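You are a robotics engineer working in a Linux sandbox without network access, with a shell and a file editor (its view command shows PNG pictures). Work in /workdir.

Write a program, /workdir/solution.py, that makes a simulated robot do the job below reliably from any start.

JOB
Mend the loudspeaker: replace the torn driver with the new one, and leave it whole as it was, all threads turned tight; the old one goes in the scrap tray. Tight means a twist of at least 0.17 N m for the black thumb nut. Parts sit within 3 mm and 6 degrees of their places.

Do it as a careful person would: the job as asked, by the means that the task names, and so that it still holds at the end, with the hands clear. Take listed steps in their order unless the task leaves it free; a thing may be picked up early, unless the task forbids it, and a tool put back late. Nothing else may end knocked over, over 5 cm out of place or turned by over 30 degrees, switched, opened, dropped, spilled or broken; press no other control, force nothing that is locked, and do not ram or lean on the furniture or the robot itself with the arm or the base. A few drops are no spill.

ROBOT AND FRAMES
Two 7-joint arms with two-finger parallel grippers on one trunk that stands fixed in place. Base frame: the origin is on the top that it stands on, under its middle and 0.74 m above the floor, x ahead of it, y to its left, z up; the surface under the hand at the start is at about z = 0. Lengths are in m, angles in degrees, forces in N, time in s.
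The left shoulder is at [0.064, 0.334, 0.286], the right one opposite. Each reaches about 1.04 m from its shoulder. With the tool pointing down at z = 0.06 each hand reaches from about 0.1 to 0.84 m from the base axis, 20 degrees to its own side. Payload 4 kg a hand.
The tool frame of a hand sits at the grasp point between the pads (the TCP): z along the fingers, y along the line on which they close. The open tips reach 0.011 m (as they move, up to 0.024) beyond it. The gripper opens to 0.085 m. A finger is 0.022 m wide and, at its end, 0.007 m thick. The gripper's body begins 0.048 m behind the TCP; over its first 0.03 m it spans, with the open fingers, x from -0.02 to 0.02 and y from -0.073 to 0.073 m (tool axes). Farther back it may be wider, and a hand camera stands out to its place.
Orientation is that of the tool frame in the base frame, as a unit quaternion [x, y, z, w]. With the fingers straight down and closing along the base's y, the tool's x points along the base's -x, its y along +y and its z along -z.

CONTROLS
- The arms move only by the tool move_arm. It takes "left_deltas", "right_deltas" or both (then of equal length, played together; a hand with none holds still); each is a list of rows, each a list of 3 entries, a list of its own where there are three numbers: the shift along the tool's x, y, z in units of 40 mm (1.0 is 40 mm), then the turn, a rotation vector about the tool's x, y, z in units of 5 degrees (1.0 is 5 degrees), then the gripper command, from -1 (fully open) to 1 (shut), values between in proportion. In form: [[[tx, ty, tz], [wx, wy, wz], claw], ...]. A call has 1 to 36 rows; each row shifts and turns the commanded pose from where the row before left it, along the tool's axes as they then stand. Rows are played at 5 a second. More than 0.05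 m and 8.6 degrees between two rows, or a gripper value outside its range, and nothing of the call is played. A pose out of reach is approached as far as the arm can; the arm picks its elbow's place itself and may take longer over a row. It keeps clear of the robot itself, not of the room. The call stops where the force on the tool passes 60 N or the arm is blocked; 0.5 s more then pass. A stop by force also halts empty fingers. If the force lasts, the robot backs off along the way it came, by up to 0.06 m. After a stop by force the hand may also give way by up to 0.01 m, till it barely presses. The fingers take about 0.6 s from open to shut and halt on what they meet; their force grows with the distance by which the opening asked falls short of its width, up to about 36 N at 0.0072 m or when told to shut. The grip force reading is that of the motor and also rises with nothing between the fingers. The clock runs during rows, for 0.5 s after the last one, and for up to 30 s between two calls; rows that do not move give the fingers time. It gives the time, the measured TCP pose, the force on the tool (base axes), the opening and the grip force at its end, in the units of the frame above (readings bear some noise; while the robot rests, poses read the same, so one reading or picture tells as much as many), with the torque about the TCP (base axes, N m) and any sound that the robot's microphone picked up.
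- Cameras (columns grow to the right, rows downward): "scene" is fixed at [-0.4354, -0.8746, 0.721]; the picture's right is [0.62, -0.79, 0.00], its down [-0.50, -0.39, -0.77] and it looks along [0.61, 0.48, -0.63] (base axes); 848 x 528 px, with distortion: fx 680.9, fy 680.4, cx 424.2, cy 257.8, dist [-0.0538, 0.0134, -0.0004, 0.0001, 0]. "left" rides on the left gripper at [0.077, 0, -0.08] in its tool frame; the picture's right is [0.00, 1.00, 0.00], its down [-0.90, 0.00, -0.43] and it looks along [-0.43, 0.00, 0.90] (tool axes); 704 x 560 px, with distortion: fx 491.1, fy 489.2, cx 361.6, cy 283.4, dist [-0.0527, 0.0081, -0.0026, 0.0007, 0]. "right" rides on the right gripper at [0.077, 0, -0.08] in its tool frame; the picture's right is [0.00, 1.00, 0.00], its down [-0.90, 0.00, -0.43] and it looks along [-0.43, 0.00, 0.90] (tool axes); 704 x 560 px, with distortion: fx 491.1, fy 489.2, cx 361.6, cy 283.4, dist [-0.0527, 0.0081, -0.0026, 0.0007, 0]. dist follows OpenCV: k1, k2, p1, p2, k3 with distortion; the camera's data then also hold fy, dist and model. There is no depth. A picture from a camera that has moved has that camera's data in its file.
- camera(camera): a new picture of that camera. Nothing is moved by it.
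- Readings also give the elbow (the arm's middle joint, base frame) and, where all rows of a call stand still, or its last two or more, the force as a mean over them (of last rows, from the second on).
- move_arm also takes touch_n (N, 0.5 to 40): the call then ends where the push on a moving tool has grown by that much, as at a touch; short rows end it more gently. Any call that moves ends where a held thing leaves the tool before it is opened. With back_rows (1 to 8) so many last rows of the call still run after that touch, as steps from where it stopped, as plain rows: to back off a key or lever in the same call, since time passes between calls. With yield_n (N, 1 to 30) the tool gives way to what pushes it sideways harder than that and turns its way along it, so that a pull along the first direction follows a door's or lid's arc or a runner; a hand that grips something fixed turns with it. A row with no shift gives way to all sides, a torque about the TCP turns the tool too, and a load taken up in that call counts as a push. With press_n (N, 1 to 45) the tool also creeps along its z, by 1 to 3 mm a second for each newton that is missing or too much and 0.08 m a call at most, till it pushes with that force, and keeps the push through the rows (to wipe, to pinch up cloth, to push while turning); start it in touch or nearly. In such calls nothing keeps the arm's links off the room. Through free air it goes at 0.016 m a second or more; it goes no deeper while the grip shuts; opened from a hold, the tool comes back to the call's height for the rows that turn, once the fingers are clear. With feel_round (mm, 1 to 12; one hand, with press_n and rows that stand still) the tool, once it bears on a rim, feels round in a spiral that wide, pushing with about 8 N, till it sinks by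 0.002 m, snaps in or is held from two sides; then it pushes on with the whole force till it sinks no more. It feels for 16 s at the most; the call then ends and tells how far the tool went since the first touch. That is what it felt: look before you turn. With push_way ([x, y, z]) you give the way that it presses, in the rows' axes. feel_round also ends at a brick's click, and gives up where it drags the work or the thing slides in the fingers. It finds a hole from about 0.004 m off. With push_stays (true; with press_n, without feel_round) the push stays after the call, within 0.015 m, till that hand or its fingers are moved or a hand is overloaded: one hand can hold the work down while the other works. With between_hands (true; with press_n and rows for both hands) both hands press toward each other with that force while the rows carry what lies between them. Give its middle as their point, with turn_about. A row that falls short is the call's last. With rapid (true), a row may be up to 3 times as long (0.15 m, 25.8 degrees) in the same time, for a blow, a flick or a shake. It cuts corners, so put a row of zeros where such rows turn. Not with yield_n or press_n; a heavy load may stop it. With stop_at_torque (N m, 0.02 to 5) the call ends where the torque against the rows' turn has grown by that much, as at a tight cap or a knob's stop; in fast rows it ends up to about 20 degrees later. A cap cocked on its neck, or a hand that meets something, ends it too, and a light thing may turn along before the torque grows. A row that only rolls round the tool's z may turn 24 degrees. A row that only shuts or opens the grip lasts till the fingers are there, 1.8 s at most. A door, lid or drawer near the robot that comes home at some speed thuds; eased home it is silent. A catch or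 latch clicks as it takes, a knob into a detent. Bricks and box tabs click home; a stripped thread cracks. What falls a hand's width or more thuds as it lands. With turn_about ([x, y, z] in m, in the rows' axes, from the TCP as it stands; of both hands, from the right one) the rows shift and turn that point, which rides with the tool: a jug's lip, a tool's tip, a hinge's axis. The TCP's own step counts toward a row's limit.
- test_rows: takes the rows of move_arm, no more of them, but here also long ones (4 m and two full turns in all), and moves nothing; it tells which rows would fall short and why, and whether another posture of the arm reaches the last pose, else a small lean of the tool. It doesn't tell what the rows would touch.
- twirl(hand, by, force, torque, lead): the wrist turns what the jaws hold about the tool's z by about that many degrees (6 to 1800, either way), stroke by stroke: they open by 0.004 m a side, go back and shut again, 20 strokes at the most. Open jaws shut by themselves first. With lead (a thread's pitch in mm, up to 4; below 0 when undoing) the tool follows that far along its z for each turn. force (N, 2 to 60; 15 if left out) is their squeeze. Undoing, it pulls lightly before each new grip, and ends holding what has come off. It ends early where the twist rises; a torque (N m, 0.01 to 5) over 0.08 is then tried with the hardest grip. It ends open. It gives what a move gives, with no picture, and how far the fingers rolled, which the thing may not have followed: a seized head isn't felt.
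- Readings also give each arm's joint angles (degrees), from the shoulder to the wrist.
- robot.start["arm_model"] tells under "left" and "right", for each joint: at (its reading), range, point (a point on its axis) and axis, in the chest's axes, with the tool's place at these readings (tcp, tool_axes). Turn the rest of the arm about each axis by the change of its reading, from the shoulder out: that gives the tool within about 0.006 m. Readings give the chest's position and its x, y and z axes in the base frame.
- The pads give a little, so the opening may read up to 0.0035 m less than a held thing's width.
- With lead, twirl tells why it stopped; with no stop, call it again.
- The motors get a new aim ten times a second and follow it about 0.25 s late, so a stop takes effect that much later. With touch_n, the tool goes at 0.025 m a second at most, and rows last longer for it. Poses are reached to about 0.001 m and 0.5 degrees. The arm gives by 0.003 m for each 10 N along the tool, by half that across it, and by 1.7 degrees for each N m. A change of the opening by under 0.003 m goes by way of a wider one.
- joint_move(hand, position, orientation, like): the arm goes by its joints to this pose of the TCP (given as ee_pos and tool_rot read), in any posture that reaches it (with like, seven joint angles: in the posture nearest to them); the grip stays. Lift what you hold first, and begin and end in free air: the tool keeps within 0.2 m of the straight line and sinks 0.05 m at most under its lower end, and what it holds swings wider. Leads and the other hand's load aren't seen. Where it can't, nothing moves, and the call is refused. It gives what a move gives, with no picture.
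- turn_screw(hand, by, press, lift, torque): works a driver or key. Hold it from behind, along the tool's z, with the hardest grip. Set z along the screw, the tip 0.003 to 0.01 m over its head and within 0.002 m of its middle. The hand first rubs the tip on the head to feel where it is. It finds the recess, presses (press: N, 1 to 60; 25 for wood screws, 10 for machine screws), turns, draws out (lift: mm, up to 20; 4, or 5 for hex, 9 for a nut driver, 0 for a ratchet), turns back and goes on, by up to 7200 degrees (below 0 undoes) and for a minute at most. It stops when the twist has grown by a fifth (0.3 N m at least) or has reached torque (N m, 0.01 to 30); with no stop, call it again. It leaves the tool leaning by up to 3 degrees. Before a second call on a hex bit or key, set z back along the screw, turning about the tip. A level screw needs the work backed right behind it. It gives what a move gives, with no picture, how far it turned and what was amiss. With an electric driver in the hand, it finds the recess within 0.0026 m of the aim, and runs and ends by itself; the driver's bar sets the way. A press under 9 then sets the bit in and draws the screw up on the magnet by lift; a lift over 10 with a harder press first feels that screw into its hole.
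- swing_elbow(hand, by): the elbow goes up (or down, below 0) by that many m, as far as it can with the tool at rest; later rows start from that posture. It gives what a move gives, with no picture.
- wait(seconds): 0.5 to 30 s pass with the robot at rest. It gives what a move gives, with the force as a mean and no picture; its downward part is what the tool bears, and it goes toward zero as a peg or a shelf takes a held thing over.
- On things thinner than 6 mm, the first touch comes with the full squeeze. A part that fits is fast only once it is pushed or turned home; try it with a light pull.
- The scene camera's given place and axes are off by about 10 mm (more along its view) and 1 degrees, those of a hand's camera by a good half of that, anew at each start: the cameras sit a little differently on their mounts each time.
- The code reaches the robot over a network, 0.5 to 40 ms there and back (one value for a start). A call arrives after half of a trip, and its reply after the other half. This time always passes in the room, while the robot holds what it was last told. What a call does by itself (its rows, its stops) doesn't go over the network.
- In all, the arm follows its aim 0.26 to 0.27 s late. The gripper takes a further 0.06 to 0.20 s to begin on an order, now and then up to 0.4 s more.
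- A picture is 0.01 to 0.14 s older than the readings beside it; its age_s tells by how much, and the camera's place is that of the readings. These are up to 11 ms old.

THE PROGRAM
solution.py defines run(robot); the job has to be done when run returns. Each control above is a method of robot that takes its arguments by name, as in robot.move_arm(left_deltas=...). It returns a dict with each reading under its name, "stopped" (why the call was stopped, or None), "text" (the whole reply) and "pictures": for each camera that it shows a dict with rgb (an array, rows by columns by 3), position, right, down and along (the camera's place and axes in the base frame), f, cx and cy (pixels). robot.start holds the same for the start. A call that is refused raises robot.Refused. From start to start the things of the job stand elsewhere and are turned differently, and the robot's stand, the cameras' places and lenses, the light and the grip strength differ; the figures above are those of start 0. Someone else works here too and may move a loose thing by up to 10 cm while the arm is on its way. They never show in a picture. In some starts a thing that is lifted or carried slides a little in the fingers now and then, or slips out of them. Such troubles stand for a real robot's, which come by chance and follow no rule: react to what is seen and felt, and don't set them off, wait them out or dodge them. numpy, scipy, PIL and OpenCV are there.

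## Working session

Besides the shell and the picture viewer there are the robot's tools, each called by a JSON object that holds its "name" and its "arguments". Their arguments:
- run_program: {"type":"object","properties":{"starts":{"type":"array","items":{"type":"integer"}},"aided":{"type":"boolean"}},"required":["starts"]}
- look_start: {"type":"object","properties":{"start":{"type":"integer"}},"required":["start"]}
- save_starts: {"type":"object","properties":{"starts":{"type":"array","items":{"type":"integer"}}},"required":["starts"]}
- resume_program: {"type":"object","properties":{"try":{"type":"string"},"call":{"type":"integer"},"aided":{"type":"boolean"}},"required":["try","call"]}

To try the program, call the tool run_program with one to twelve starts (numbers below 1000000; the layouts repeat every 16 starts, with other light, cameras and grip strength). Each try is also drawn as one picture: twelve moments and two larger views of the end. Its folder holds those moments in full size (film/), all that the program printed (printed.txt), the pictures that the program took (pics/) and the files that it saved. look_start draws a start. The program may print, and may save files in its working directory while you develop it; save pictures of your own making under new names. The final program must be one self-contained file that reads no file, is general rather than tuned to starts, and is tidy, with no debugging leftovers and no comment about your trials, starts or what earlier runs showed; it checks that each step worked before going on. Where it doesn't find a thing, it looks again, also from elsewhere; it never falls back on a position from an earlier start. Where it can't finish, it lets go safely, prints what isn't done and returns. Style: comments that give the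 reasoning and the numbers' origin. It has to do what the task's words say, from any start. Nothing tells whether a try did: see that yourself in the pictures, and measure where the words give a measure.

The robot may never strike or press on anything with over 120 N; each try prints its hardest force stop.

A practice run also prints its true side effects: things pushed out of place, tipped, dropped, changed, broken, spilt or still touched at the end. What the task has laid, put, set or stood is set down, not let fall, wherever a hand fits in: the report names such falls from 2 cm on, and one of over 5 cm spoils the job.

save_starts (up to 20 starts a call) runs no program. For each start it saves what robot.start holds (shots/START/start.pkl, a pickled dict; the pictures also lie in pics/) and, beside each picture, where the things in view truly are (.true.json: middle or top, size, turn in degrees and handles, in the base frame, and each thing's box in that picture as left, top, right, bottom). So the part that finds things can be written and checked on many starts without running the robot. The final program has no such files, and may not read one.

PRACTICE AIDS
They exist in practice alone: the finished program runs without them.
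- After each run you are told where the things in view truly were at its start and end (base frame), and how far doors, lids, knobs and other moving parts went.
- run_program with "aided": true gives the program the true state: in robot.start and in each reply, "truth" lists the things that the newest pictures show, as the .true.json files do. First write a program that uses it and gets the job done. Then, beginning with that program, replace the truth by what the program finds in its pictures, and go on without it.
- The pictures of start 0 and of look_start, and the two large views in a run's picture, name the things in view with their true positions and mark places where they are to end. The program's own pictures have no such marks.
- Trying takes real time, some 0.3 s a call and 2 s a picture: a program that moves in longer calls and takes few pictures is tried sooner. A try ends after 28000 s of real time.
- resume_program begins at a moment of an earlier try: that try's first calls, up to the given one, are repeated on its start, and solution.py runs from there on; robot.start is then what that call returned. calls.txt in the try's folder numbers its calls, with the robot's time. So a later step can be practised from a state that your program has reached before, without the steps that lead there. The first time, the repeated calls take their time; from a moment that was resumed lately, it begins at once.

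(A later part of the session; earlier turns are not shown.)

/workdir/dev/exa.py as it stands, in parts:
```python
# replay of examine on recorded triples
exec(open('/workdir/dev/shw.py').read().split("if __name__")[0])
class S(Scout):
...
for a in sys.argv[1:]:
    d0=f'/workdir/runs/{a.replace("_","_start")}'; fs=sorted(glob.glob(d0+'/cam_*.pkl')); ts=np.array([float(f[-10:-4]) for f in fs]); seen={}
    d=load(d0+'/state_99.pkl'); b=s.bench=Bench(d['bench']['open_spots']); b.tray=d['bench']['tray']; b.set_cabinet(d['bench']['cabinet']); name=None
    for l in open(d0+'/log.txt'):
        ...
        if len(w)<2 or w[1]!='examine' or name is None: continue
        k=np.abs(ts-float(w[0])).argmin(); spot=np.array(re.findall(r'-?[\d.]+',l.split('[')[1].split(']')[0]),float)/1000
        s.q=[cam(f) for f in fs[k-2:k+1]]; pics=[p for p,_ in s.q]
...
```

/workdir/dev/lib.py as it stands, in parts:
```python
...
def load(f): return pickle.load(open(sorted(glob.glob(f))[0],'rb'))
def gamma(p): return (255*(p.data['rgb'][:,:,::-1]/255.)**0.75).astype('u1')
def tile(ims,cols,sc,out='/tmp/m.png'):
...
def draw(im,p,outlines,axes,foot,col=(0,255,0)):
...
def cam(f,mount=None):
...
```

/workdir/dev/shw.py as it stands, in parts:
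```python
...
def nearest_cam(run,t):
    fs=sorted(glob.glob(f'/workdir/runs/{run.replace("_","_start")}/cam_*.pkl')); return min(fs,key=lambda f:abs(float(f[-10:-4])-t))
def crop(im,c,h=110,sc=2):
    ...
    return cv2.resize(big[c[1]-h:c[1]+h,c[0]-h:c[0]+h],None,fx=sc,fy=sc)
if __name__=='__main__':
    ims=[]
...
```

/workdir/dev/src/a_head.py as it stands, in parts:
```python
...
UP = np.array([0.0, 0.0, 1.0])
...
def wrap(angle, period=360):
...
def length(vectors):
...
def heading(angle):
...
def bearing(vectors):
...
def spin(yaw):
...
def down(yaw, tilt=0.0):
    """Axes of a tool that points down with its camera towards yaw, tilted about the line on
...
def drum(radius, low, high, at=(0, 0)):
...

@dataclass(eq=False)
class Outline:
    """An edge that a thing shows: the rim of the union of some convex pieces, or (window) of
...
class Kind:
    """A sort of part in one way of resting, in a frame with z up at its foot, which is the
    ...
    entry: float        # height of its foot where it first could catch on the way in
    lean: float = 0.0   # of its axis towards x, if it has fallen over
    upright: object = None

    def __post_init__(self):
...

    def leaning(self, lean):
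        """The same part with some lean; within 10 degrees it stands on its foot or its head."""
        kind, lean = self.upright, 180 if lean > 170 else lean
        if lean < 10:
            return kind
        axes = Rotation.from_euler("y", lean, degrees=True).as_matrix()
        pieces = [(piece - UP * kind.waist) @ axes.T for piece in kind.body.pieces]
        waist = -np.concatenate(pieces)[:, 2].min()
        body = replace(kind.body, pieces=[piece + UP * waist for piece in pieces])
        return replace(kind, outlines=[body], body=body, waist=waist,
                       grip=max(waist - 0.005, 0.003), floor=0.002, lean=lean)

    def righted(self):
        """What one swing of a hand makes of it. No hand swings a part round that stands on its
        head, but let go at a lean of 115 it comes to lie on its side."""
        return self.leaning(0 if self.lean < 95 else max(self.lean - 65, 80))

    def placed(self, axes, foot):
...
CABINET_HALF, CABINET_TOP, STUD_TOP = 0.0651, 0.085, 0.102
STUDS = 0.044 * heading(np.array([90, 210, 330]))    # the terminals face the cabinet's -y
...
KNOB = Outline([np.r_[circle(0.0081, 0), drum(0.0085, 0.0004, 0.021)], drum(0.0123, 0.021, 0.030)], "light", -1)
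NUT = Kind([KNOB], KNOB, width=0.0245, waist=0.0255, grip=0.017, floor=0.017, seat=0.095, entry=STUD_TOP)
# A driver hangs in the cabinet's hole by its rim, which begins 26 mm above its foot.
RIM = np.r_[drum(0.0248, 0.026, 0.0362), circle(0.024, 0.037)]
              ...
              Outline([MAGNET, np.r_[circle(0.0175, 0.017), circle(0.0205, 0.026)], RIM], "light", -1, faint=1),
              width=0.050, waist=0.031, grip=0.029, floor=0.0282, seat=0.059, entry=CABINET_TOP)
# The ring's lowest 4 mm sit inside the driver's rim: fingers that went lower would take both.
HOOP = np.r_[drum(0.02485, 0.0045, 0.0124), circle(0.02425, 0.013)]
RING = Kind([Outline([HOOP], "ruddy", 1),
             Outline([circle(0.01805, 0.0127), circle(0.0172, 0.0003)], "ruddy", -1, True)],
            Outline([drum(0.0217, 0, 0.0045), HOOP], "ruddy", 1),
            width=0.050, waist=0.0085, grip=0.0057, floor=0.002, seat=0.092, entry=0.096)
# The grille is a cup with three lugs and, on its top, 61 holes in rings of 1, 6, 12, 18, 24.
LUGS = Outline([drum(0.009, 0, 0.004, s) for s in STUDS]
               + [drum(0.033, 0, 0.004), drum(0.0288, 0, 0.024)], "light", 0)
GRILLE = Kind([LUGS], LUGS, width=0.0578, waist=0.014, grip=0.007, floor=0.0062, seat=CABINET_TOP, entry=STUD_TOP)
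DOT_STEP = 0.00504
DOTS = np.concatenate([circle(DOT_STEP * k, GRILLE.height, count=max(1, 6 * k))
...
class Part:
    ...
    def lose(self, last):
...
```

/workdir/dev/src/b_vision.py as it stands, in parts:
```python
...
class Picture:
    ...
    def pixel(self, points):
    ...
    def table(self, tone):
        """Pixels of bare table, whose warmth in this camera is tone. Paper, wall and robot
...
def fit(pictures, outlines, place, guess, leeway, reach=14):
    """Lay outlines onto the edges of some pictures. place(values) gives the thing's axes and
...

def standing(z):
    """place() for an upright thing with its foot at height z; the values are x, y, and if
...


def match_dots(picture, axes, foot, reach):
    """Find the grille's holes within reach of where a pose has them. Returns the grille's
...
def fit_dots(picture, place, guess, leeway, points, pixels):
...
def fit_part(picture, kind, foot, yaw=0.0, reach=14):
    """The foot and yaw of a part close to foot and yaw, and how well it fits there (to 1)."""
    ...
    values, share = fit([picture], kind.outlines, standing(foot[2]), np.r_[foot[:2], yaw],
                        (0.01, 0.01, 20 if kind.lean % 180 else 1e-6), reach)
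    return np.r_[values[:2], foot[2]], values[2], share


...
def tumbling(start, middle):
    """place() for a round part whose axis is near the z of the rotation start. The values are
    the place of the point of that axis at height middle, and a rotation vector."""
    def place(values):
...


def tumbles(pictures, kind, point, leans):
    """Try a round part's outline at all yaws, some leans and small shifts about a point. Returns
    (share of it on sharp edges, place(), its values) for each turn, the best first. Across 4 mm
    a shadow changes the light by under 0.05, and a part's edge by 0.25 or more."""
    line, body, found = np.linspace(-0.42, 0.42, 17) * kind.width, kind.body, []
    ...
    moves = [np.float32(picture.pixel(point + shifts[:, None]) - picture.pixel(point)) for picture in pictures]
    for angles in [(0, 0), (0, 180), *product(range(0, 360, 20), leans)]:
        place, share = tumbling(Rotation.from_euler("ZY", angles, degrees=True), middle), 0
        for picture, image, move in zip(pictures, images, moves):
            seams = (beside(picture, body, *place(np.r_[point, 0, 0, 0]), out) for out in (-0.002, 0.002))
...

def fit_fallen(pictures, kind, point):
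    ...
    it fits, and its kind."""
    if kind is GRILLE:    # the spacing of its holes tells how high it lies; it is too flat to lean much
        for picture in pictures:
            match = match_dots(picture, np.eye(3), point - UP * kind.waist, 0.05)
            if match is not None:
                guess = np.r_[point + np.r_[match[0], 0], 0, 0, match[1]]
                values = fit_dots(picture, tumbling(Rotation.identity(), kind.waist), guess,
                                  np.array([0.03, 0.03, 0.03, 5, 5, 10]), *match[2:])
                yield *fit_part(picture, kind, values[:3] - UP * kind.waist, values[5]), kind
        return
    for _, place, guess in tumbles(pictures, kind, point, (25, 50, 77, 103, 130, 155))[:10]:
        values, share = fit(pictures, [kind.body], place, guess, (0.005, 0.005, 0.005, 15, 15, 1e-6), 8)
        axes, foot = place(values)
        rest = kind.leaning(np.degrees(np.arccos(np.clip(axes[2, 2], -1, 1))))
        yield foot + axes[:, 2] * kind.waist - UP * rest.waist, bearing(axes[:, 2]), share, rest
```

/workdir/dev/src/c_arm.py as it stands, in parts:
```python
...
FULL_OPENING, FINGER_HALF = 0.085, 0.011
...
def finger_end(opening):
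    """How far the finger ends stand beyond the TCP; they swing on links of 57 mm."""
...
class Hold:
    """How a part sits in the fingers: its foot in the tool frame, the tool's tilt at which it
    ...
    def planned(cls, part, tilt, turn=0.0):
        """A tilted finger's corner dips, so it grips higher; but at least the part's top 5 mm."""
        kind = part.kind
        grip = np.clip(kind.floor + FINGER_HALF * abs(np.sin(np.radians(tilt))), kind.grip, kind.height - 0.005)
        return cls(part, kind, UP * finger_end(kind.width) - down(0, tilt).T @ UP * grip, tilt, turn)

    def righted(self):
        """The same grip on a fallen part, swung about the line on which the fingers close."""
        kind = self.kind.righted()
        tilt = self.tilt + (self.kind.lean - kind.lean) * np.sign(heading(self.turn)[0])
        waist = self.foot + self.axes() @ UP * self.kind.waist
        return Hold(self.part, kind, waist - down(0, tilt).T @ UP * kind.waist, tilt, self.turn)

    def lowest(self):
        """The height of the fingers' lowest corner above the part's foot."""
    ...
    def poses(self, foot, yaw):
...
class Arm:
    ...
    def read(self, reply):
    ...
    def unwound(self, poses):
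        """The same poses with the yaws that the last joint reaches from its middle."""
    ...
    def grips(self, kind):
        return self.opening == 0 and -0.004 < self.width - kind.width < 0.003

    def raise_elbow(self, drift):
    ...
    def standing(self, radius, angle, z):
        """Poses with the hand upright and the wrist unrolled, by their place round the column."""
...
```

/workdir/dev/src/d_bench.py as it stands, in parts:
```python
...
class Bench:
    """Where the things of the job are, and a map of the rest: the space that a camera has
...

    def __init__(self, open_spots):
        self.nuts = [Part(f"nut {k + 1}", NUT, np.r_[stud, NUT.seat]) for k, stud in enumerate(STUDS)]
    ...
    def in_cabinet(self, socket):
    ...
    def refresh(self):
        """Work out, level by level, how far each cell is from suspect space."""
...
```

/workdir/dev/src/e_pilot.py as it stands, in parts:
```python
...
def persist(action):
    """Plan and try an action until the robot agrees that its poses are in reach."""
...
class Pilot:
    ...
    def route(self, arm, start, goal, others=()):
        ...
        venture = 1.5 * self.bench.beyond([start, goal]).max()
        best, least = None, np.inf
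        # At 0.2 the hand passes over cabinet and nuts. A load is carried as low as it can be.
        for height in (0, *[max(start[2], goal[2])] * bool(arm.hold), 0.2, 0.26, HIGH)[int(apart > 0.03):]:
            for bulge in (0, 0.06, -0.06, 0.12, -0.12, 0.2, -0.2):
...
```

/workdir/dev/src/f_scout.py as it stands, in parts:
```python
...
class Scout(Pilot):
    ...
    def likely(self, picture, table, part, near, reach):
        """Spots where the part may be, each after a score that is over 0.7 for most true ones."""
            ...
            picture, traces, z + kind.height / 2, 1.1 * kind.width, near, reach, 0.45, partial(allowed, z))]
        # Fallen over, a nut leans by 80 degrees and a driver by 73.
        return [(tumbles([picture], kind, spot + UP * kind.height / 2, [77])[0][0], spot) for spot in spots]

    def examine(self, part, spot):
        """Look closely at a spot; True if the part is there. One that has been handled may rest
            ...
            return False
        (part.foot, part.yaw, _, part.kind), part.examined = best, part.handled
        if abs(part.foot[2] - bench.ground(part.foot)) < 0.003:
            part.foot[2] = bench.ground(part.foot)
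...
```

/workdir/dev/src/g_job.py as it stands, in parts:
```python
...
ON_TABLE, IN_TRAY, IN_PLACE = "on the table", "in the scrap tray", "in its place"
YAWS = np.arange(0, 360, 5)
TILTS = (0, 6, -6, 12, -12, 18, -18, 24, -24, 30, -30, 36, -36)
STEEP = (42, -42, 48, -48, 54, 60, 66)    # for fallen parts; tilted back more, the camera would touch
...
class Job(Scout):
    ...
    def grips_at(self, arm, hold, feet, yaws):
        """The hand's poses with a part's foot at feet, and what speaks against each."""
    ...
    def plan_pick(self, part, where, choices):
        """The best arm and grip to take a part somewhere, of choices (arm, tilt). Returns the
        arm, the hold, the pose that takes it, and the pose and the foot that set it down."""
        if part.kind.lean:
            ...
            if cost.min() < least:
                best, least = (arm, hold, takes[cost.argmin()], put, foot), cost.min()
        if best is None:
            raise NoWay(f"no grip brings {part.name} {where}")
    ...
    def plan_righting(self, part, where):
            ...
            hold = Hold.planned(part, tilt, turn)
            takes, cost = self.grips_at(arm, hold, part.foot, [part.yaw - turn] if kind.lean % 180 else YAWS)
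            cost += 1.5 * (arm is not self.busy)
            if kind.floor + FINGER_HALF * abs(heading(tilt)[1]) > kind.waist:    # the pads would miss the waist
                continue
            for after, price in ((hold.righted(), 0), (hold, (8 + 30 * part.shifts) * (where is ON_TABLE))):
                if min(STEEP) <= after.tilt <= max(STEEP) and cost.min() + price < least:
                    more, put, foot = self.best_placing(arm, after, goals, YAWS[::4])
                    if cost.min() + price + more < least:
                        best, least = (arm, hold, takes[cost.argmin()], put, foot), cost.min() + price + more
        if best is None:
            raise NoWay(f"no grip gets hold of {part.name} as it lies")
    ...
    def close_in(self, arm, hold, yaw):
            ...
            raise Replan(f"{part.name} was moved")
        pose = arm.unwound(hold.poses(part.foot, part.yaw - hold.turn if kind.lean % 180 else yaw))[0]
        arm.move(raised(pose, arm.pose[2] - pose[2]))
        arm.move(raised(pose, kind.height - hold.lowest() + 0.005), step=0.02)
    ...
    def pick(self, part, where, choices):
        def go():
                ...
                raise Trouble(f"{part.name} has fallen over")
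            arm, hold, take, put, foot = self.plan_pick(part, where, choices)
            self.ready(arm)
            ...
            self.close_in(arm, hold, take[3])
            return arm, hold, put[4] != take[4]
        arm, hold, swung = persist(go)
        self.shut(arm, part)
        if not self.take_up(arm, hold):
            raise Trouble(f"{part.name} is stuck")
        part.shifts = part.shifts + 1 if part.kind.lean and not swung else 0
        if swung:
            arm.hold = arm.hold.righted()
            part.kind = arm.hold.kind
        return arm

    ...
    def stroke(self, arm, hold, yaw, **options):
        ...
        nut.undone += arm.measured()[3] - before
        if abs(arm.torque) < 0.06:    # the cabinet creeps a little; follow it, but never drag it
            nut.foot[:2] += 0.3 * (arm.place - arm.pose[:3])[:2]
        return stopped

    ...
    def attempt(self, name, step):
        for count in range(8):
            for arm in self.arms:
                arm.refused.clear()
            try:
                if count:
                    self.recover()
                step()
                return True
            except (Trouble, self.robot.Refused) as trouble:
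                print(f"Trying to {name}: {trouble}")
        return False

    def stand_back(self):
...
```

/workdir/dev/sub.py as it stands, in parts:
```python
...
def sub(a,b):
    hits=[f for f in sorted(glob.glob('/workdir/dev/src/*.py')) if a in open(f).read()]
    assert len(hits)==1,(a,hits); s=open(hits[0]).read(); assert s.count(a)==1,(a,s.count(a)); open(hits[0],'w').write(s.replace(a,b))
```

View /tmp/m.png

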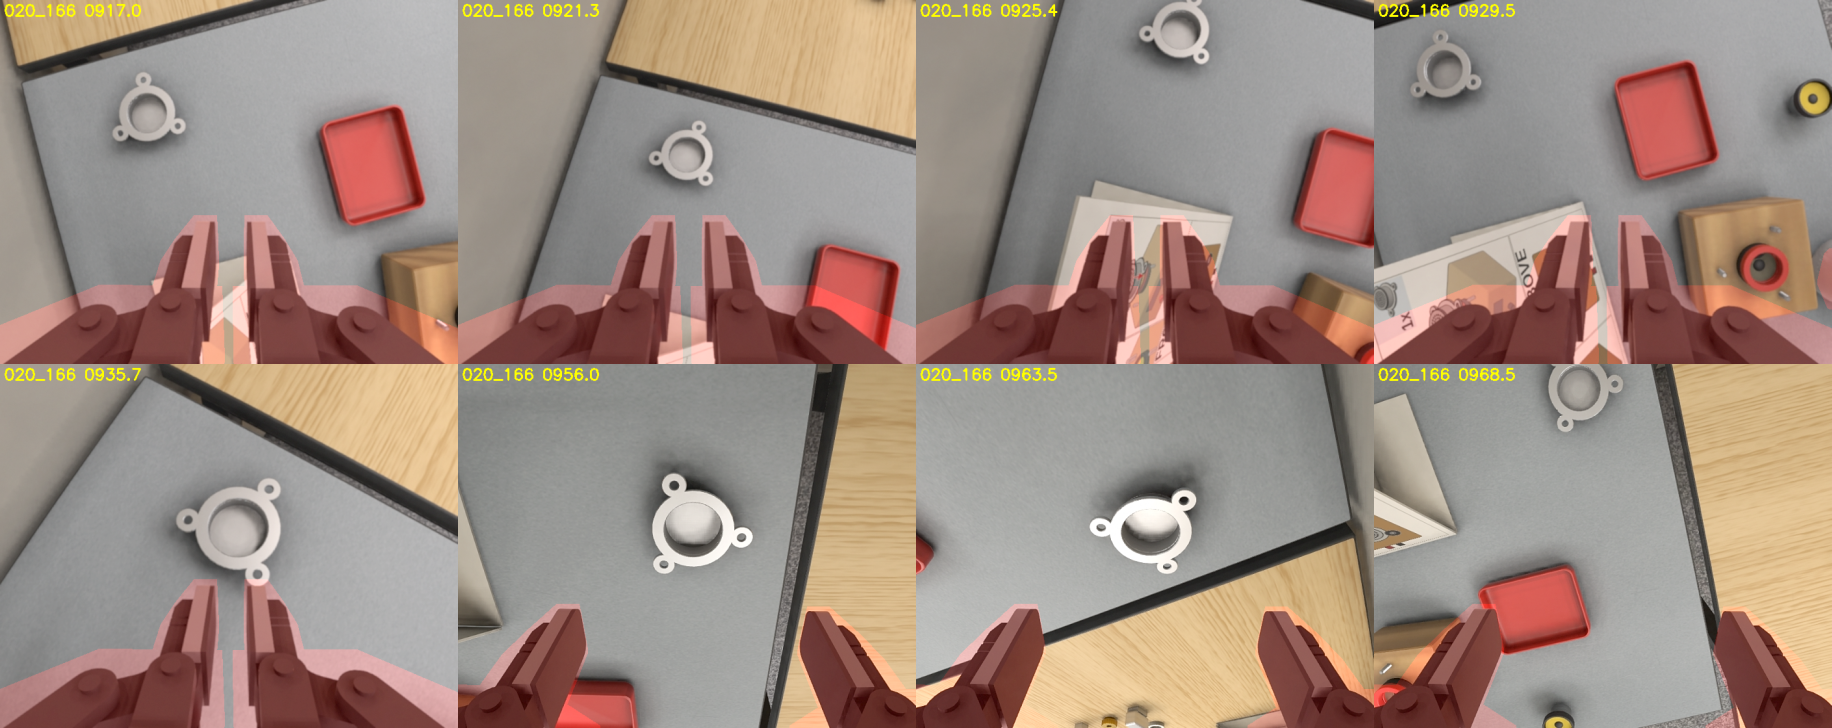

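```bash
cd /workdir; for s in 171 160 161; do echo == $s; grep -e STEP -e see_cabinet -e plan_turning -e stroke_ends -e feel_round runs/020_start$s/log.txt | sed 's/  */ /g; s/| err.*//; s/calls.*//' | awk '/see_cabinet/{k=$5$6$7$8; n=split($0,a,"]"); if (a[2] a[3]==last) next; last=a[2] a[3]} {print}' | cut -c1-90 | awk '/STEP/{print; next} /see_cab/{c=$0; if (++n%2) print; next} {print}' | head -70; done | head -150
```

```text
== 171
 0.0 STEP 0 find the things 
 91.4 see_cabinet True [0.94] [ 92.2 -172.7] 144.32 
 106.2 see_cabinet True [0.92] [ 92.5 -173.2] 144.32 
 121.0 see_cabinet True [0.93] [ 91.2 -172.8] 144.31 
 131.9 STEP 1 take off nut 1 
 131.9 plan_turning nut 1 left tilt -5.0 -9..63 at 47
 195.2 plan_turning nut 1 left tilt -5.0 -9..63 at 47
 217.3 stroke_ends [31. 63.]
 687.8 STEP 2 take off nut 2 
 687.8 plan_turning nut 2 left tilt 0.0 -73..79 at -9
 695.8 stroke_ends [-73. 79.]
 695.8 see_cabinet True [0.96] [ 74.2 -171.2] 135.09 
 907.1 STEP 3 take off nut 3 
 907.1 plan_turning nut 3 left tilt 0.0 -170..22 at -74
 912.2 stroke_ends [-170. 22.]
1110.2 STEP 4 put the grille on the table 
1139.2 see_cabinet True [1.00] [ 75.9 -171.4] 135.05 
1172.6 STEP 5 put the spacer ring on the table 
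1233.6 STEP 6 put the torn driver in the scrap tray 
1243.6 see_cabinet True [1.00] [ 75.8 -171.8] 135.25 
1275.1 STEP 7 put the new driver in its place 
1302.1 see_cabinet True [0.94] [ 75.7 -171.8] 135.04 
1313.4 STEP 8 put the spacer ring in its place 
1349.4 see_cabinet True [0.96] [ 75.8 -171.5] 135.08 
1358.0 see_cabinet True [0.96] [ 75.6 -171.5] 135.06 
1358.0 STEP 9 put the grille in its place 
1422.8 see_cabinet True [1.00] [ 75.7 -171.2] 135.05 
1432.3 STEP 10 screw on nut 1 
1432.3 plan_turning nut 1 left tilt 0.0 -252..-140 at -220
1455.5 plan_turning nut 1 left tilt 0.0 -252..-140 at -220
1460.5 see_cabinet True [0.98] [ 75.6 -171.9] 134.97 
1472.7 feel_round (44.7 -202.2 135.5 y-139.5 t0.5) stopped in row 2 (left hand): it sank a
1472.7 stroke_ends [-252. -140.]
1743.2 STEP 11 screw on nut 2 
1743.2 plan_turning nut 2 left tilt 0.0 -60..76 at -20
1767.5 plan_turning nut 2 left tilt 0.2 -60..76 at -20
1776.8 see_cabinet True [0.90] [ 75. -172.3] 128.40 
1783.0 stroke_ends [-60. 76.]
1988.1 STEP 12 screw on nut 3 
1988.1 plan_turning nut 3 left tilt 0.0 -161..31 at -81
2004.6 plan_turning nut 3 left tilt 0.0 -161..31 at -81
2008.8 see_cabinet True [0.99] [ 75.2 -173. ] 128.50 
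2014.5 stroke_ends [-161. 31.]
== 160
 0.0 STEP 0 find the things 
 79.0 see_cabinet True [1.00] [ 30.5 -551.6] 268.77 
 87.6 see_cabinet True [1.00] [ 30. -551.9] 268.88 
 98.6 see_cabinet True [1.00] [ 30.1 -551.5] 268.67 
 113.7 STEP 1 take off nut 1 
 113.7 plan_turning nut 1 right tilt 0.0 -190..2 at -182
 120.3 stroke_ends [-190. 2.]
 121.7 see_cabinet True [0.91] [ 30.8 -551.2] 268.92 
 310.6 STEP 2 take off nut 2 
 310.6 plan_turning nut 2 right tilt -5.0 -113..-25 at -65
 317.1 stroke_ends [-113. -25.]
 653.5 STEP 3 take off nut 3 
 653.5 plan_turning nut 3 right tilt 0.0 -109..59 at -109
 659.1 stroke_ends [-109. 59.]
 659.1 see_cabinet True [0.99] [ 37.9 -547. ] 267.30 
 858.1 STEP 4 put the grille on the table 
 899.4 STEP 5 put the spacer ring on the table 
 910.9 see_cabinet True [0.92] [ 37.1 -547.4] 266.87 
 938.4 STEP 6 put the torn driver in the scrap tray 
 975.9 STEP 7 put the new driver in its place 
 995.8 see_cabinet True [0.99] [ 36.8 -547.7] 267.01 
1009.2 see_cabinet True [1.00] [ 37.1 -547.8] 266.97 
1009.2 STEP 8 put the spacer ring in its place 
1037.5 see_cabinet True [0.82] [ 37.3 -547.6] 266.90 
1044.1 STEP 9 put the grille in its place 
1073.3 see_cabinet True [0.95] [ 37.6 -547.8] 266.96 
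1084.6 see_cabinet True [0.96] [ 37.2 -547.6] 266.94 
1084.6 STEP 10 screw on nut 1 
1084.6 plan_turning nut 1 right tilt 0.0 -189..3 at -5
1101.4 plan_turning nut 1 right tilt 0.0 -189..3 at -5
1114.5 see_cabinet True [1.00] [ 37.2 -547.6] 266.87 
1118.6 stroke_ends [-189. 3.]
1302.5 STEP 11 screw on nut 2 
1302.5 plan_turning nut 2 right tilt -5.0 -111..-31 at -63
1317.8 plan_turning nut 2 right tilt -4.9 -111..-31 at -63
1326.7 see_cabinet True [0.87] [ 38. -547.2] 267.12 
1348.2 feel_round (17.3 -502.2 136.2 y-63.9 t-4.8) None
1348.2 stroke_ends [-111. -31.]
1615.0 STEP 12 screw on nut 3 
1615.0 plan_turning nut 3 right tilt 0.0 -116..60 at -92
1631.2 plan_turning nut 3 right tilt -0.1 -116..60 at -92
1638.6 see_cabinet True [0.89] [ 35.7 -541.4] 266.58 
1642.8 stroke_ends [-116. 60.]
== 161
 0.0 STEP 0 find the things 
 100.0 see_cabinet True [0.99] [ 163.4 -202.3] 261.96 
 120.8 see_cabinet True [0.99] [ 164.1 -201.6] 261.66 
 151.9 see_cabinet True [0.96] [ 162.9 -201.7] 261.98 
 171.0 STEP 1 take off nut 1 
 171.0 plan_turning nut 1 left tilt 0.0 -147..45 at -11
 237.7 plan_turning nut 1 left tilt 0.0 -147..45 at -11
 252.9 stroke_ends [-147. 45.]
 450.4 STEP 2 take off nut 2 
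 450.4 plan_turning nut 2 left tilt 0.0 -208..-16 at -64
 454.9 stroke_ends [-208. -16.]
 454.9 see_cabinet True [0.94] [ 163.5 -200.8] 261.85 
 651.7 STEP 3 take off nut 3 
 651.7 plan_turning nut 3 left tilt -5.0 -42..70 at 54
 669.1 stroke_ends [-10. 70.]
 988.9 STEP 4 put the grille on the table 
 996.0 see_cabinet True [1.00] [ 161.2 -198.6] 259.98 
1026.2 STEP 5 put the spacer ring on the table 
1065.3 STEP 6 put the torn driver in the scrap tray 
1085.8 see_cabinet True [0.98] [ 161. -199.3] 259.82 
1118.7 STEP 7 put the new driver in its place 
1148.5 see_cabinet True [0.97] [ 161.1 -199.4] 259.80 
1174.8 see_cabinet True [0.97] [ 160.5 -199.5] 259.95 
1174.8 STEP 8 put the spacer ring in its place 
1199.9 see_cabinet True [1.00] [ 160.9 -199.4] 259.81 
1206.4 STEP 9 put the grille in its place 
1243.3 see_cabinet True [0.97] [ 160.8 -199.6] 260.03 
1255.9 see_cabinet True [0.95] [ 161. -199.2] 259.82 
1265.0 STEP 10 screw on nut 1 
1265.0 plan_turning nut 1 left tilt 0.0 -123..69 at -11
1297.3 plan_turning nut 1 left tilt 0.2 -123..69 at -11
1306.0 see_cabinet True [1.00] [ 160.9 -198.9] 259.97 
1312.0 stroke_ends [-123. 69.]
1494.6 STEP 11 screw on nut 2 
1494.6 plan_turning nut 2 left tilt 0.0 -200..-8 at -72
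1509.6 plan_turning nut 2 left tilt 0.1 -200..-8 at -72
1515.6 see_cabinet True [0.94] [ 161.5 -199.1] 259.67 
1521.9 stroke_ends [-200. -8.]
1703.8 STEP 12 screw on nut 3 
1703.8 plan_turning nut 3 left tilt -5.0 -43..69 at 53
1724.3 plan_turning nut 3 left tilt -4.8 -43..69 at 53
1731.5 see_cabinet True [0.94] [ 161. -198.6] 259.49 
1737.5 stroke_ends [-11. 69.]
```

```bash
cd /workdir; cp -r dev/src dev/src_020; cat > /tmp/e.py <<'EOF'
exec(open('dev/sub.py').read())
# ---- kinds
sub('''    lean: float = 0.0   # of its axis towards x, if it has fallen over
    upright: object = None
''','''    lies: float         # its lean when it lies on its side
    stages: tuple       # other leans at which it may be let go, to fall on its side or its foot
    period: float = 5   # of its yaw; a round part is the same at any
    flange: float = 0   # how much wider than its waist it is at its foot
    lean: float = 0     # of its axis towards x, if it has fallen over
    upright: object = None
''')
sub('''        """The same part with some lean; within 10 degrees it stands on its foot or its head."""
''','''        """The same part with some lean; within 10 degrees it stands on its foot or its head.
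        The grille comes to lie on two lugs, which leaves the level way across it free."""
''')
sub('''        axes = Rotation.from_euler("y", lean, degrees=True).as_matrix()
''','''        axes = Rotation.from_euler("YZ", (lean, 90), degrees=True).as_matrix()
''')
sub('''        return replace(kind, outlines=[body], body=body, waist=waist,
                       grip=max(waist - 0.005, 0.003), floor=0.002, lean=lean)

    def righted(self):
        """What one swing of a hand makes of it. No hand swings a part round that stands on its
        head, but let go at a lean of 115 it comes to lie on its side."""
        return self.leaning(0 if self.lean < 95 else max(self.lean - 65, 80))
''','''        # A flange that is on top is what the fingers get, and from the side they may get it.
        grip = waist + kind.waist - 0.007 if kind.flange and lean > 135 else max(waist - 0.005, 0.003)
        return replace(kind, outlines=[body], body=body, width=kind.width + kind.flange / 2, waist=waist,
                       grip=grip, floor=0.002, period=360 if lean < 180 else kind.period, lean=lean)

    def nearer_upright(self):
        """What a swing of the hand may make of a fallen part; it swings by 114 degrees at most."""
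        leans = [lean for lean in (self.lies, *self.stages) if lean < self.lean - 20]
        return [self.leaning(lean) for lean in (0, *leans) if self.lean - lean <= 114]
''')
sub('''NUT = Kind([KNOB], KNOB, width=0.0245, waist=0.0255, grip=0.017, floor=0.017, seat=0.095, entry=STUD_TOP)
''','''NUT = Kind([KNOB], KNOB, width=0.0245, waist=0.0255, grip=0.017, floor=0.017, seat=0.095, entry=STUD_TOP,
           lies=80, stages=(115,))
''')
sub('''floor=0.0282, seat=0.059, entry=CABINET_TOP)
''','''floor=0.0282, seat=0.059, entry=CABINET_TOP,
              lies=73, stages=(115,))
''')
sub('''floor=0.002, seat=0.092, entry=0.096)
''','''floor=0.002, seat=0.092, entry=0.096,
            lies=90, stages=(35, 78))
''')
sub('''GRILLE = Kind([LUGS], LUGS, width=0.0578, waist=0.014, grip=0.007, floor=0.0062, seat=CABINET_TOP, entry=STUD_TOP)
''','''GRILLE = Kind([LUGS], LUGS, width=0.0578, waist=0.016, grip=0.007, floor=0.0062, seat=CABINET_TOP, entry=STUD_TOP,
              lies=102, stages=(45,), period=120, flange=0.008)
''')
# ---- vision
sub('''(0.01, 0.01, 20 if kind.lean % 180 else 1e-6), reach)''','''(0.01, 0.01, 20 if kind.period > 5 else 1e-6), reach)''')
sub('''    for angles in [(0, 0), (0, 180), *product(range(0, 360, 20), leans)]:
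        place, share = tumbling(Rotation.from_euler("ZY", angles, degrees=True), middle), 0
''','''    for angles in [(yaw, lean, 90) for lean in (0, 180, *leans) for yaw in range(0, kind.leaning(lean).period, 20)]:
        place, share = tumbling(Rotation.from_euler("ZYZ", angles, degrees=True), middle), 0
''')
sub('''"""Try a round part's outline at all yaws, some leans and small shifts about a point. Returns
    (share of it on sharp edges, place(), its values) for each turn, the best first. Across 4 mm
    a shadow changes the light by under 0.05, and a part's edge by 0.25 or more."""''',
'''"""Try a part's outline on its foot, on its head and at some leans, at all yaws and at small
    shifts about a point. Returns (share of it on sharp edges, place(), its values) for each turn,
    the best first. Across 4 mm a shadow changes the light by under 0.05, an edge by 0.25 or more."""''')
sub('''    """place() for a round part whose axis is near the z of the rotation start. The values are
    the place of the point of that axis at height middle, and a rotation vector."""''',
'''    """place() for a part whose axes are near those of the rotation start. The values are the
    place of the point of its z axis at height middle, and a rotation vector."""''')
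sub('''    if kind is GRILLE:    # the spacing of its holes tells how high it lies; it is too flat to lean much
        for picture in pictures:
            match = match_dots(picture, np.eye(3), point - UP * kind.waist, 0.05)
            if match is not None:
                guess = np.r_[point + np.r_[match[0], 0], 0, 0, match[1]]
                values = fit_dots(picture, tumbling(Rotation.identity(), kind.waist), guess,
                                  np.array([0.03, 0.03, 0.03, 5, 5, 10]), *match[2:])
                yield *fit_part(picture, kind, values[:3] - UP * kind.waist, values[5]), kind
        return
    for _, place, guess in tumbles(pictures, kind, point, (25, 50, 77, 103, 130, 155))[:10]:
        values, share = fit(pictures, [kind.body], place, guess, (0.005, 0.005, 0.005, 15, 15, 1e-6), 8)
        axes, foot = place(values)
        rest = kind.leaning(np.degrees(np.arccos(np.clip(axes[2, 2], -1, 1))))
        yield foot + axes[:, 2] * kind.waist - UP * rest.waist, bearing(axes[:, 2]), share, rest
''','''    def rest(axes, foot, share):
        leaning = kind.leaning(np.degrees(np.arccos(np.clip(axes[2, 2], -1, 1))))
        yaw = bearing(axes[:, {0: 0, 180: 1}.get(leaning.lean, 2)])
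        return foot + axes[:, 2] * kind.waist - UP * leaning.waist, yaw, share, leaning

    for picture in pictures * (kind is GRILLE):    # if its holes show, their spacing tells how high it lies
        match = match_dots(picture, np.eye(3), point - UP * kind.waist, 0.05)
        if match is not None:
            place, guess = tumbling(Rotation.identity(), kind.waist), np.r_[point + np.r_[match[0], 0], 0, 0, match[1]]
            foot, yaw, share, leaning = rest(*place(fit_dots(
                picture, place, guess, np.array([0.03, 0.03, 0.03, 15, 15, 10]), *match[2:])), 1.0)
            yield *((foot, yaw, share) if leaning.lean else fit_part(picture, kind, foot, yaw)), leaning
    leeway = (0.005, 0.005, 0.005, 15, 15, 15 if kind.period > 5 else 1e-6)
    for _, place, guess in tumbles(pictures, kind, point, (25, 50, 77, 103, 130, 155))[:10]:
        values, share = fit(pictures, [kind.body], place, guess, leeway, 8)
        yield rest(*place(values), share)
''')
# ---- hold
sub('''        """A tilted finger's corner dips, so it grips higher; but at least the part's top 5 mm."""
        kind = part.kind
        grip = np.clip(kind.floor + FINGER_HALF * abs(np.sin(np.radians(tilt))), kind.grip, kind.height - 0.005)
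        return cls(part, kind, UP * finger_end(kind.width) - down(0, tilt).T @ UP * grip, tilt, turn)

    def righted(self):
        """The same grip on a fallen part, swung about the line on which the fingers close."""
        kind = self.kind.righted()
''','''        """A tilted finger's corner dips, so it grips higher; but at least the part's top 5 mm.
        A fallen part is low, and is gripped nearer to that corner instead."""
        kind, slope = part.kind, np.sin(np.radians(tilt))
        lack = max(kind.floor + FINGER_HALF * abs(slope) - kind.grip, 0)
        aside, higher = (-lack / slope, 0) if kind.lean and lack else (0, min(lack, kind.height - 0.005 - kind.grip))
        end = np.array([aside, 0, finger_end(kind.width)])
        return cls(part, kind, end - down(0, tilt).T @ UP * (kind.grip + higher), tilt, turn)

    def swung(self, kind):
        """The same grip on a fallen part, swung about the line on which the fingers close."""
''')
sub('''        return self.opening == 0 and -0.004 < self.width - kind.width < 0.003
''','''        return self.opening == 0 and abs(self.width + 0.0005 - kind.width) < (0.006 if kind.lean else 0.0035)
''')
# ---- scout
sub('''        # Fallen over, a nut leans by 80 degrees and a driver by 73.
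        return [(tumbles([picture], kind, spot + UP * kind.height / 2, [77])[0][0], spot) for spot in spots]
''','''        return [(tumbles([picture], kind, spot + UP * kind.height / 2, [kind.lies])[0][0], spot) for spot in spots]
''')
sub('''        (part.foot, part.yaw, _, part.kind), part.examined = best, part.handled
''','''        (part.foot, yaw, _, part.kind), part.examined = best, part.handled
        part.yaw += wrap(yaw - part.yaw, part.kind.period)
''')
# ---- job
sub('''        arm, the hold, the pose that takes it, and the pose and the foot that set it down."""''',
    '''        arm, the hold, the pose that takes it, and the pose, the foot and the kind it ends as."""''')
sub('''best, least = (arm, hold, takes[cost.argmin()], put, foot), cost.min()
''','''best, least = (arm, hold, takes[cost.argmin()], put, foot, part.kind), cost.min()
''')
sub('''            takes, cost = self.grips_at(arm, hold, part.foot, [part.yaw - turn] if kind.lean % 180 else YAWS)
            cost += 1.5 * (arm is not self.busy)
            if kind.floor + FINGER_HALF * abs(heading(tilt)[1]) > kind.waist:    # the pads would miss the waist
                continue
            for after, price in ((hold.righted(), 0), (hold, (8 + 30 * part.shifts) * (where is ON_TABLE))):
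                if min(STEEP) <= after.tilt <= max(STEEP) and cost.min() + price < least:
                    more, put, foot = self.best_placing(arm, after, goals, YAWS[::4])
                    if cost.min() + price + more < least:
                        best, least = (arm, hold, takes[cost.argmin()], put, foot), cost.min() + price + more
''','''            takes, cost = self.grips_at(arm, hold, part.foot, part.yaw - turn + np.arange(0, 360, kind.period))
            take, cost = takes[cost.argmin()], cost.min() + 1.5 * (arm is not self.busy)
            if kind.period == 120 and tilt * heading(turn)[0] > -20:    # the fingers would meet the grille's lugs
                continue
            for after, price in zip(map(hold.swung, ends), prices):
                if min(STEEP) <= after.tilt <= max(STEEP) and cost + price < least:
                    more, put, foot = self.best_placing(arm, after, goals, YAWS[::4])
                    if cost + price + more < least:
                        best, least = (arm, hold, take, put, foot, after.kind), cost + price + more
''')
sub('''        best, least = None, np.inf
        for tilt, arm, turn in product(TILTS + STEEP, self.arms, (0, 180)):
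''','''        ends, best, least = [*kind.nearer_upright(), kind], None, np.inf
        prices = [(8 + 30 * part.shifts if end is kind else end.lean / 30) * (where is ON_TABLE) for end in ends]
        for tilt, arm, turn in product(TILTS + STEEP, self.arms, (0, 180)):
''')
sub('''        pose = arm.unwound(hold.poses(part.foot, part.yaw - hold.turn if kind.lean % 180 else yaw))[0]
''','''        if kind.lean:
            yaw += wrap(part.yaw - hold.turn - yaw, kind.period)
        pose = arm.unwound(hold.poses(part.foot, yaw))[0]
''')
sub('''            arm, hold, take, put, foot = self.plan_pick(part, where, choices)''','''            arm, hold, take, put, foot, end = self.plan_pick(part, where, choices)''')
sub('''            return arm, hold, put[4] != take[4]
        arm, hold, swung = persist(go)
''','''            return arm, hold, end
        arm, hold, end = persist(go)
''')
sub('''        part.shifts = part.shifts + 1 if part.kind.lean and not swung else 0
        if swung:
            arm.hold = arm.hold.righted()
            part.kind = arm.hold.kind
''','''        part.shifts = part.shifts + 1 if end.lean and end is part.kind else 0
        if end is not part.kind:
            arm.hold, part.kind = arm.hold.swung(end), end
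''')
sub('''        if abs(arm.torque) < 0.06:    # the cabinet creeps a little; follow it, but never drag it
            nut.foot[:2] += 0.3 * (arm.place - arm.pose[:3])[:2]
''','''        # The hand gives way to the nut, but not without end, or it would walk the cabinet away.
        if abs(arm.torque) < 0.06:
            seen = self.bench.in_cabinet(nut.socket)
            nut.foot[:2] = np.clip(nut.foot + 0.3 * (arm.place - arm.pose[:3]), seen - 0.001, seen + 0.001)[:2]
''')
sub('''        for count in range(8):
            for arm in self.arms:
                arm.refused.clear()
            try:
                if count:
                    self.recover()
                step()
                return True
            except (Trouble, self.robot.Refused) as trouble:
                print(f"Trying to {name}: {trouble}")
        return False
''','''        """Try a step till it works, or till the same trouble has come three times in a row."""
        troubles = []
        while len(troubles) < 8 and (len(troubles) < 3 or len(set(troubles[-3:])) > 1):
            for arm in self.arms:
                arm.refused.clear()
            try:
                if troubles:
                    self.recover()
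                step()
                return True
            except (Trouble, self.robot.Refused) as trouble:
                print(f"Trying to {name}: {trouble}")
                troubles.append(str(trouble))
        return False
''')
sub('''def standing(z):''','''def upright_at(z):''')
import re
for f in glob.glob('dev/src/*.py'):
    s=open(f).read(); s2=re.sub(r'(?<![\w.])standing\((0|foot\[2\]|grille\.foot\[2\])\)',r'upright_at(\1)',s); open(f,'w').write(s2)
EOF
python3 /tmp/e.py; grep -n "standing(" dev/src/*; python3 - <<'EOF'
exec(open('/workdir/dev/lib.py').read())
for K,l in ((RING,180),(NUT,80),(GRILLE,180)):
  p=Part('x',K.leaning(l),0)
  for t in (-48,-30,0,30,60):
    h=Hold.planned(p,t); print(l,t,'lowest %.1f'%(h.lowest()*1000),h.foot*1000,[ (k.lean) for k in p.kind.nearer_upright()])
for l in (180,102,45):
  k=GRILLE.leaning(l); print(l,k.waist,k.height,k.grip,[np.round(x.mean(0)*1000) for x in k.body.pieces[:3]])
EOF
```

```text
dev/src/c_arm.py:342:    def standing(self, radius, angle, z):
dev/src/e_pilot.py:115:        stands = np.r_[[idle.pose], idle.standing(radius, angle, z)]
dev/src/e_pilot.py:131:        poses = arm.standing(FOREARM, arm.outward(arm.pose) + np.arange(-60, 61, 15), SHOULDER_Z + UPPER_ARM - HAND)
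180 -48 lowest 2.0 [11.88 -0.   22.05] [90, 78]
180 -30 lowest 2.0 [10.5  -0.   22.64] [90, 78]
180 0 lowest 3.0 [ 0.   -0.   23.05] [90, 78]
180 30 lowest 2.0 [-10.5   -0.    22.64] [90, 78]
180 60 lowest 2.0 [-12.44  -0.    21.55] [90, 78]
80 -48 lowest 2.0 [ 8.93 -0.   28.51] [0]
80 -30 lowest 2.4 [ 3.95 -0.   30.06] [0]
80 0 lowest 7.9 [ 0.   -0.   31.12] [0]
80 30 lowest 2.4 [-3.95 -0.   30.06] [0]
80 60 lowest 2.0 [-11.03  -0.    27.17] [0]
180 -48 lowest 8.8 [12.63 -0.   28.81] [102]
180 -30 lowest 11.5 [ 8.5  -0.   32.16] [102]
180 0 lowest 17.0 [ 0.   -0.   34.44] [102]
180 30 lowest 11.5 [-8.5  -0.   32.16] [102]
180 60 lowest 7.5 [-14.72  -0.    25.94] [102]
180 0.008000000000000004 0.02400000000000001 0.017000000000000005 [array([44.,  0., 22.]), array([-22., -38.,  22.]), array([-22.,  38.,  22.])]
102 0.029833944427675677 0.08500235431965153 0.024833944427675676 [array([-5.,  0., 76.]), array([-18., -38.,  11.]), array([-18.,  38.,  11.])]
45 0.03464823227814083 0.06363961030678927 0.02964823227814083 [array([-41.,   0.,  56.]), array([  6., -38.,   9.]), array([ 6., 38.,  9.])]
```

```bash
cd /workdir; cat > /tmp/e.py <<'EOF'
exec(open('dev/sub.py').read())
sub('''        return Hold(self.part, kind, waist - down(0, tilt).T @ UP * kind.waist, tilt, self.turn)
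''','''        return Hold(self.part, kind, waist - down(0, tilt).T @ UP * kind.waist, tilt, self.turn + ROLL * (not kind.lean))
''')
sub('''        """The same part with some lean; within 10 degrees it stands on its foot or its head.
        The grille comes to lie on two lugs, which leaves the level way across it free."""
''','''        """The same part with some lean; within 10 degrees it stands on its foot or its head."""
''')
sub('''(lean, 90), degrees=True)''','''(lean, ROLL), degrees=True)''')
sub('''[(yaw, lean, 90) for lean''','''[(yaw, lean, ROLL) for lean''')
sub('''@dataclass(eq=False)
class Kind:''','''ROLL = 90    # about its own axis, with which a leaning grille has two lugs down and none level


@dataclass(eq=False)
class Kind:''')
EOF
python3 /tmp/e.py
cat > dev/gri.py <<'EOF'
# replay likely/examine for grille or ring: gri.py run name t0 t1
exec(open('/workdir/dev/shw.py').read().split("if __name__")[0])
class S(Scout):
    def __init__(s): pass
    def view(s,*a):
        p,c=s.q.pop(0); return type('A',(),dict(tone=c['tone']))(),p
s=S(); a,name,t0,t1=sys.argv[1:5]; t0,t1=float(t0),float(t1)
d0=f'/workdir/runs/{a.replace("_","_start")}'; fs=sorted(glob.glob(d0+'/cam_*.pkl')); ts=np.array([float(f[-10:-4]) for f in fs])
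d=load(d0+'/state_99.pkl'); b=s.bench=Bench(d['bench']['open_spots']); b.__dict__.update(d['bench']); b.empty=np.unpackbits(d['empty'])[:b.empty.size].reshape(b.empty.shape)>0
for p,v in zip(b.parts,d['parts']): p.mounted,p.foot,p.yaw,p.undone=v
part={'grille':b.grille,'ring':b.ring}[name]; part.handled=True; part.lose(None); b.refresh(); ims=[]
for l in open(d0+'/log.txt'):
    w=l.split()
    if len(w)<2 or w[1] not in('likely','examine') or not t0<=float(w[0])<=t1: continue
    k=np.abs(ts-float(w[0])).argmin(); t=time.time(); p,c=cam(fs[k]); x=[x for x in c['truth'] if name in x['name'] and 'centre' in x]
    if w[1]=='likely':
        r=s.likely(p,p.table(c['tone']),part,p.place,0.4)
        print(w[0],[('%.2f'%v)+'*'*bool(x and length(q[:2]-x[0]['centre'][:2])<0.03) for v,q in sorted(r,key=lambda l:-l[0])[:5]],'%.1fs'%(time.time()-t))
    else:
        spot=np.array(re.findall(r'-?[\d.]+',l.split('[')[1].split(']')[0]),float)/1000
        s.q=[cam(f) for f in fs[k-2:k+1]]; pics=[p for p,_ in s.q]; r=s.examine(part,spot)
        print(w[0],'examine',r,spot,r and (part.foot*1000,round(part.yaw),part.kind.lean),x and (x[0]['centre'],x[0]['yaw'],x[0]['tilt']),'%.1fs'%(time.time()-t))
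        if r:
            for p in pics: ims.append(crop(draw(gamma(p),p,[part.kind.body],spin(part.yaw),part.foot),p.pixel(part.foot+UP*0.02),130,1.5))
        part.lose(None); part.kind=part.kind.upright
if ims: tile(ims[:12],3,1)
EOF
python3 dev/gri.py 020_166 grille 910 1300; python3 dev/gri.py 020_163 grille 1090 1130
```

```text
Traceback (most recent call last):
  File "/workdir/dev/gri.py", line 17, in <module>
    r=s.likely(p,p.table(c['tone']),part,p.place,0.4)
                 ~~~~~~~^^^^^^^^^^^
  File "<string>", line 325, in table
TypeError: unsupported operand type(s) for -: 'float' and 'NoneType'
Traceback (most recent call last):
  File "/workdir/dev/gri.py", line 17, in <module>
    r=s.likely(p,p.table(c['tone']),part,p.place,0.4)
                 ~~~~~~~^^^^^^^^^^^
  File "<string>", line 325, in table
TypeError: unsupported operand type(s) for -: 'float' and 'NoneType'
```

```bash
cd /workdir; sed -i "s/p.table(c\['tone'\])/p.table(c['tone'] or cam(fs[k+1])[1]['tone'])/" dev/gri.py; python3 dev/gri.py 020_163 grille 1090 1130; python3 dev/gri.py 020_166 grille 910 1300
```

```text
1096.3 ['0.78*', '0.58', '0.30', '0.29'] 0.8s
1124.4 examine True [0.16 0.05 0.  ] (array([162.91,  54.27,   0.  ]), 204, 0) ([0.167, 0.046, 0.012], -156.0, 0) 9.9s
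917.0 ['0.61*', '0.48', '0.44', '0.44', '0.43'] 1.4s
921.3 ['0.71*', '0.53', '0.51', '0.47', '0.47'] 1.5s
925.4 ['0.64*', '0.43', '0.38', '0.36', '0.35'] 1.0s
929.5 ['0.50*', '0.38', '0.37'] 0.7s
963.5 examine False [ 0.67 -0.29  0.  ] False ([0.678, -0.299, 0.012], 37.0, 180) 9.5s
968.5 ['0.76', '0.68', '0.65', '0.65', '0.63'] 1.7s
1007.2 examine False [ 0.67 -0.44  0.  ] False ([0.678, -0.299, 0.012], 37.0, 180) 8.3s
1046.2 examine False [ 0.62 -0.49  0.  ] False ([0.678, -0.299, 0.012], 37.0, 180) 8.2s
1054.5 ['0.67', '0.64', '0.49', '0.48', '0.47'] 1.1s
1096.2 examine False [ 0.57 -0.54  0.  ] False ([0.678, -0.299, 0.012], 37.0, 180) 9.1s
1135.5 examine False [ 0.72 -0.39  0.  ] False ([0.678, -0.299, 0.012], 37.0, 180) 8.5s
1151.4 ['0.58', '0.56', '0.50', '0.40'] 0.8s
1179.0 examine False [ 0.52 -0.59  0.  ] False ([0.678, -0.299, 0.012], 37.0, 180) 8.7s
1197.8 ['0.47', '0.45'] 0.4s
1228.8 examine False [ 0.34 -0.14  0.  ] False ([0.678, -0.299, 0.012], 37.0, 180) 9.6s
1256.9 ['0.39'] 0.4s
1262.9 ['0.61*', '0.56', '0.54', '0.52', '0.52'] 3.2s
```

View /tmp/m.png

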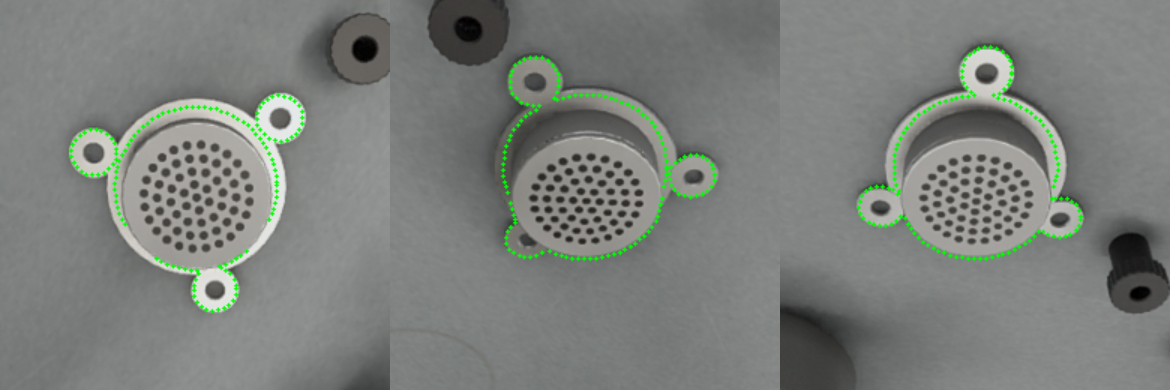

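```bash
cd /workdir; cat > /tmp/t5.py <<'EOF'
exec(open('/workdir/dev/shw.py').read().split("if __name__")[0])
for run,ts,lean,foot,yaw in (('020_163',None,0,[0.1629,0.05427,0],204),('020_166',(935.7,956,963.5),180,None,None)):
    fs=sorted(glob.glob(f'/workdir/runs/{run.replace("_","_start")}/cam_*.pkl'))
    if ts is None:
        k=[i for i,f in enumerate(fs) if abs(float(f[-10:-4])-1124.4)<0.2][0]; pics=[cam(f)[0] for f in fs[k-2:k+1]]
    else: pics=[cam(nearest_cam(run,t))[0] for t in ts]
    for r in (0.034,0.035,0.0355,0.036,0.0365,0.037):
      for th in (0.003,0.004):
        L=Outline([drum(0.009,0,th,s) for s in STUDS]+[drum(r,0,th),drum(0.0288,0,0.024)],'light',0)
        G=replace(GRILLE,outlines=[L],body=L,upright=None); K=G.leaning(lean)
        best=max((fit(pics,[K.body],upright_at(0),np.r_[(foot or [0.6835,-0.3064])[:2],y,0],(0.005,0.005,10,0.003),8) for y in ([yaw] if yaw else range(0,120,15))),key=lambda x:x[1])
        print(run,r,th,best[0]*[1000,1000,1,1000],'%.2f'%best[1])
EOF
python3 /tmp/t5.py
```

```text
020_163 0.034 0.003 [163.6   53.76 204.21  -1.38] 0.47
020_163 0.034 0.004 [163.64  53.79 204.06  -1.06] 0.48
020_163 0.035 0.003 [163.62  53.33 204.05  -0.06] 0.57
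020_163 0.035 0.004 [163.5   53.59 203.97  -0.22] 0.60
020_163 0.0355 0.003 [163.44  53.63 203.85   0.92] 0.58
020_163 0.0355 0.004 [163.22  53.82 203.73   0.47] 0.65
020_163 0.036 0.003 [162.96  53.98 203.6    1.36] 0.75
020_163 0.036 0.004 [162.94  54.08 203.75   0.88] 0.78
020_163 0.0365 0.003 [162.85  54.18 203.72   1.45] 0.78
020_163 0.0365 0.004 [162.85  54.18 203.63   0.47] 0.76
020_163 0.037 0.003 [162.63  53.99 203.49   0.85] 0.61
020_163 0.037 0.004 [162.58  54.2  203.54   0.17] 0.60
020_166 0.034 0.003 [ 681.09 -302.82   84.3    -3.39] 0.27
020_166 0.034 0.004 [ 680.72 -303.6    71.4    -7.2 ] 0.31
020_166 0.035 0.003 [ 681.44 -302.51   75.56   -6.53] 0.29
020_166 0.035 0.004 [ 681.08 -301.78   74.84   -5.  ] 0.27
020_166 0.0355 0.003 [ 681.   -302.84   73.87   -7.2 ] 0.28
020_166 0.0355 0.004 [ 680.77 -301.89   74.71   -4.85] 0.29
020_166 0.036 0.003 [ 680.68 -301.69   74.72   -5.15] 0.27
020_166 0.036 0.004 [ 680.73 -301.97   73.52   -5.32] 0.28
020_166 0.0365 0.003 [ 680.71 -302.93   72.12   -6.22] 0.30
020_166 0.0365 0.004 [ 680.63 -301.73   73.91   -5.59] 0.27
020_166 0.037 0.003 [ 680.28 -301.65   74.91   -5.81] 0.26
020_166 0.037 0.004 [ 680.5  -302.25   73.02   -6.93] 0.28
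```

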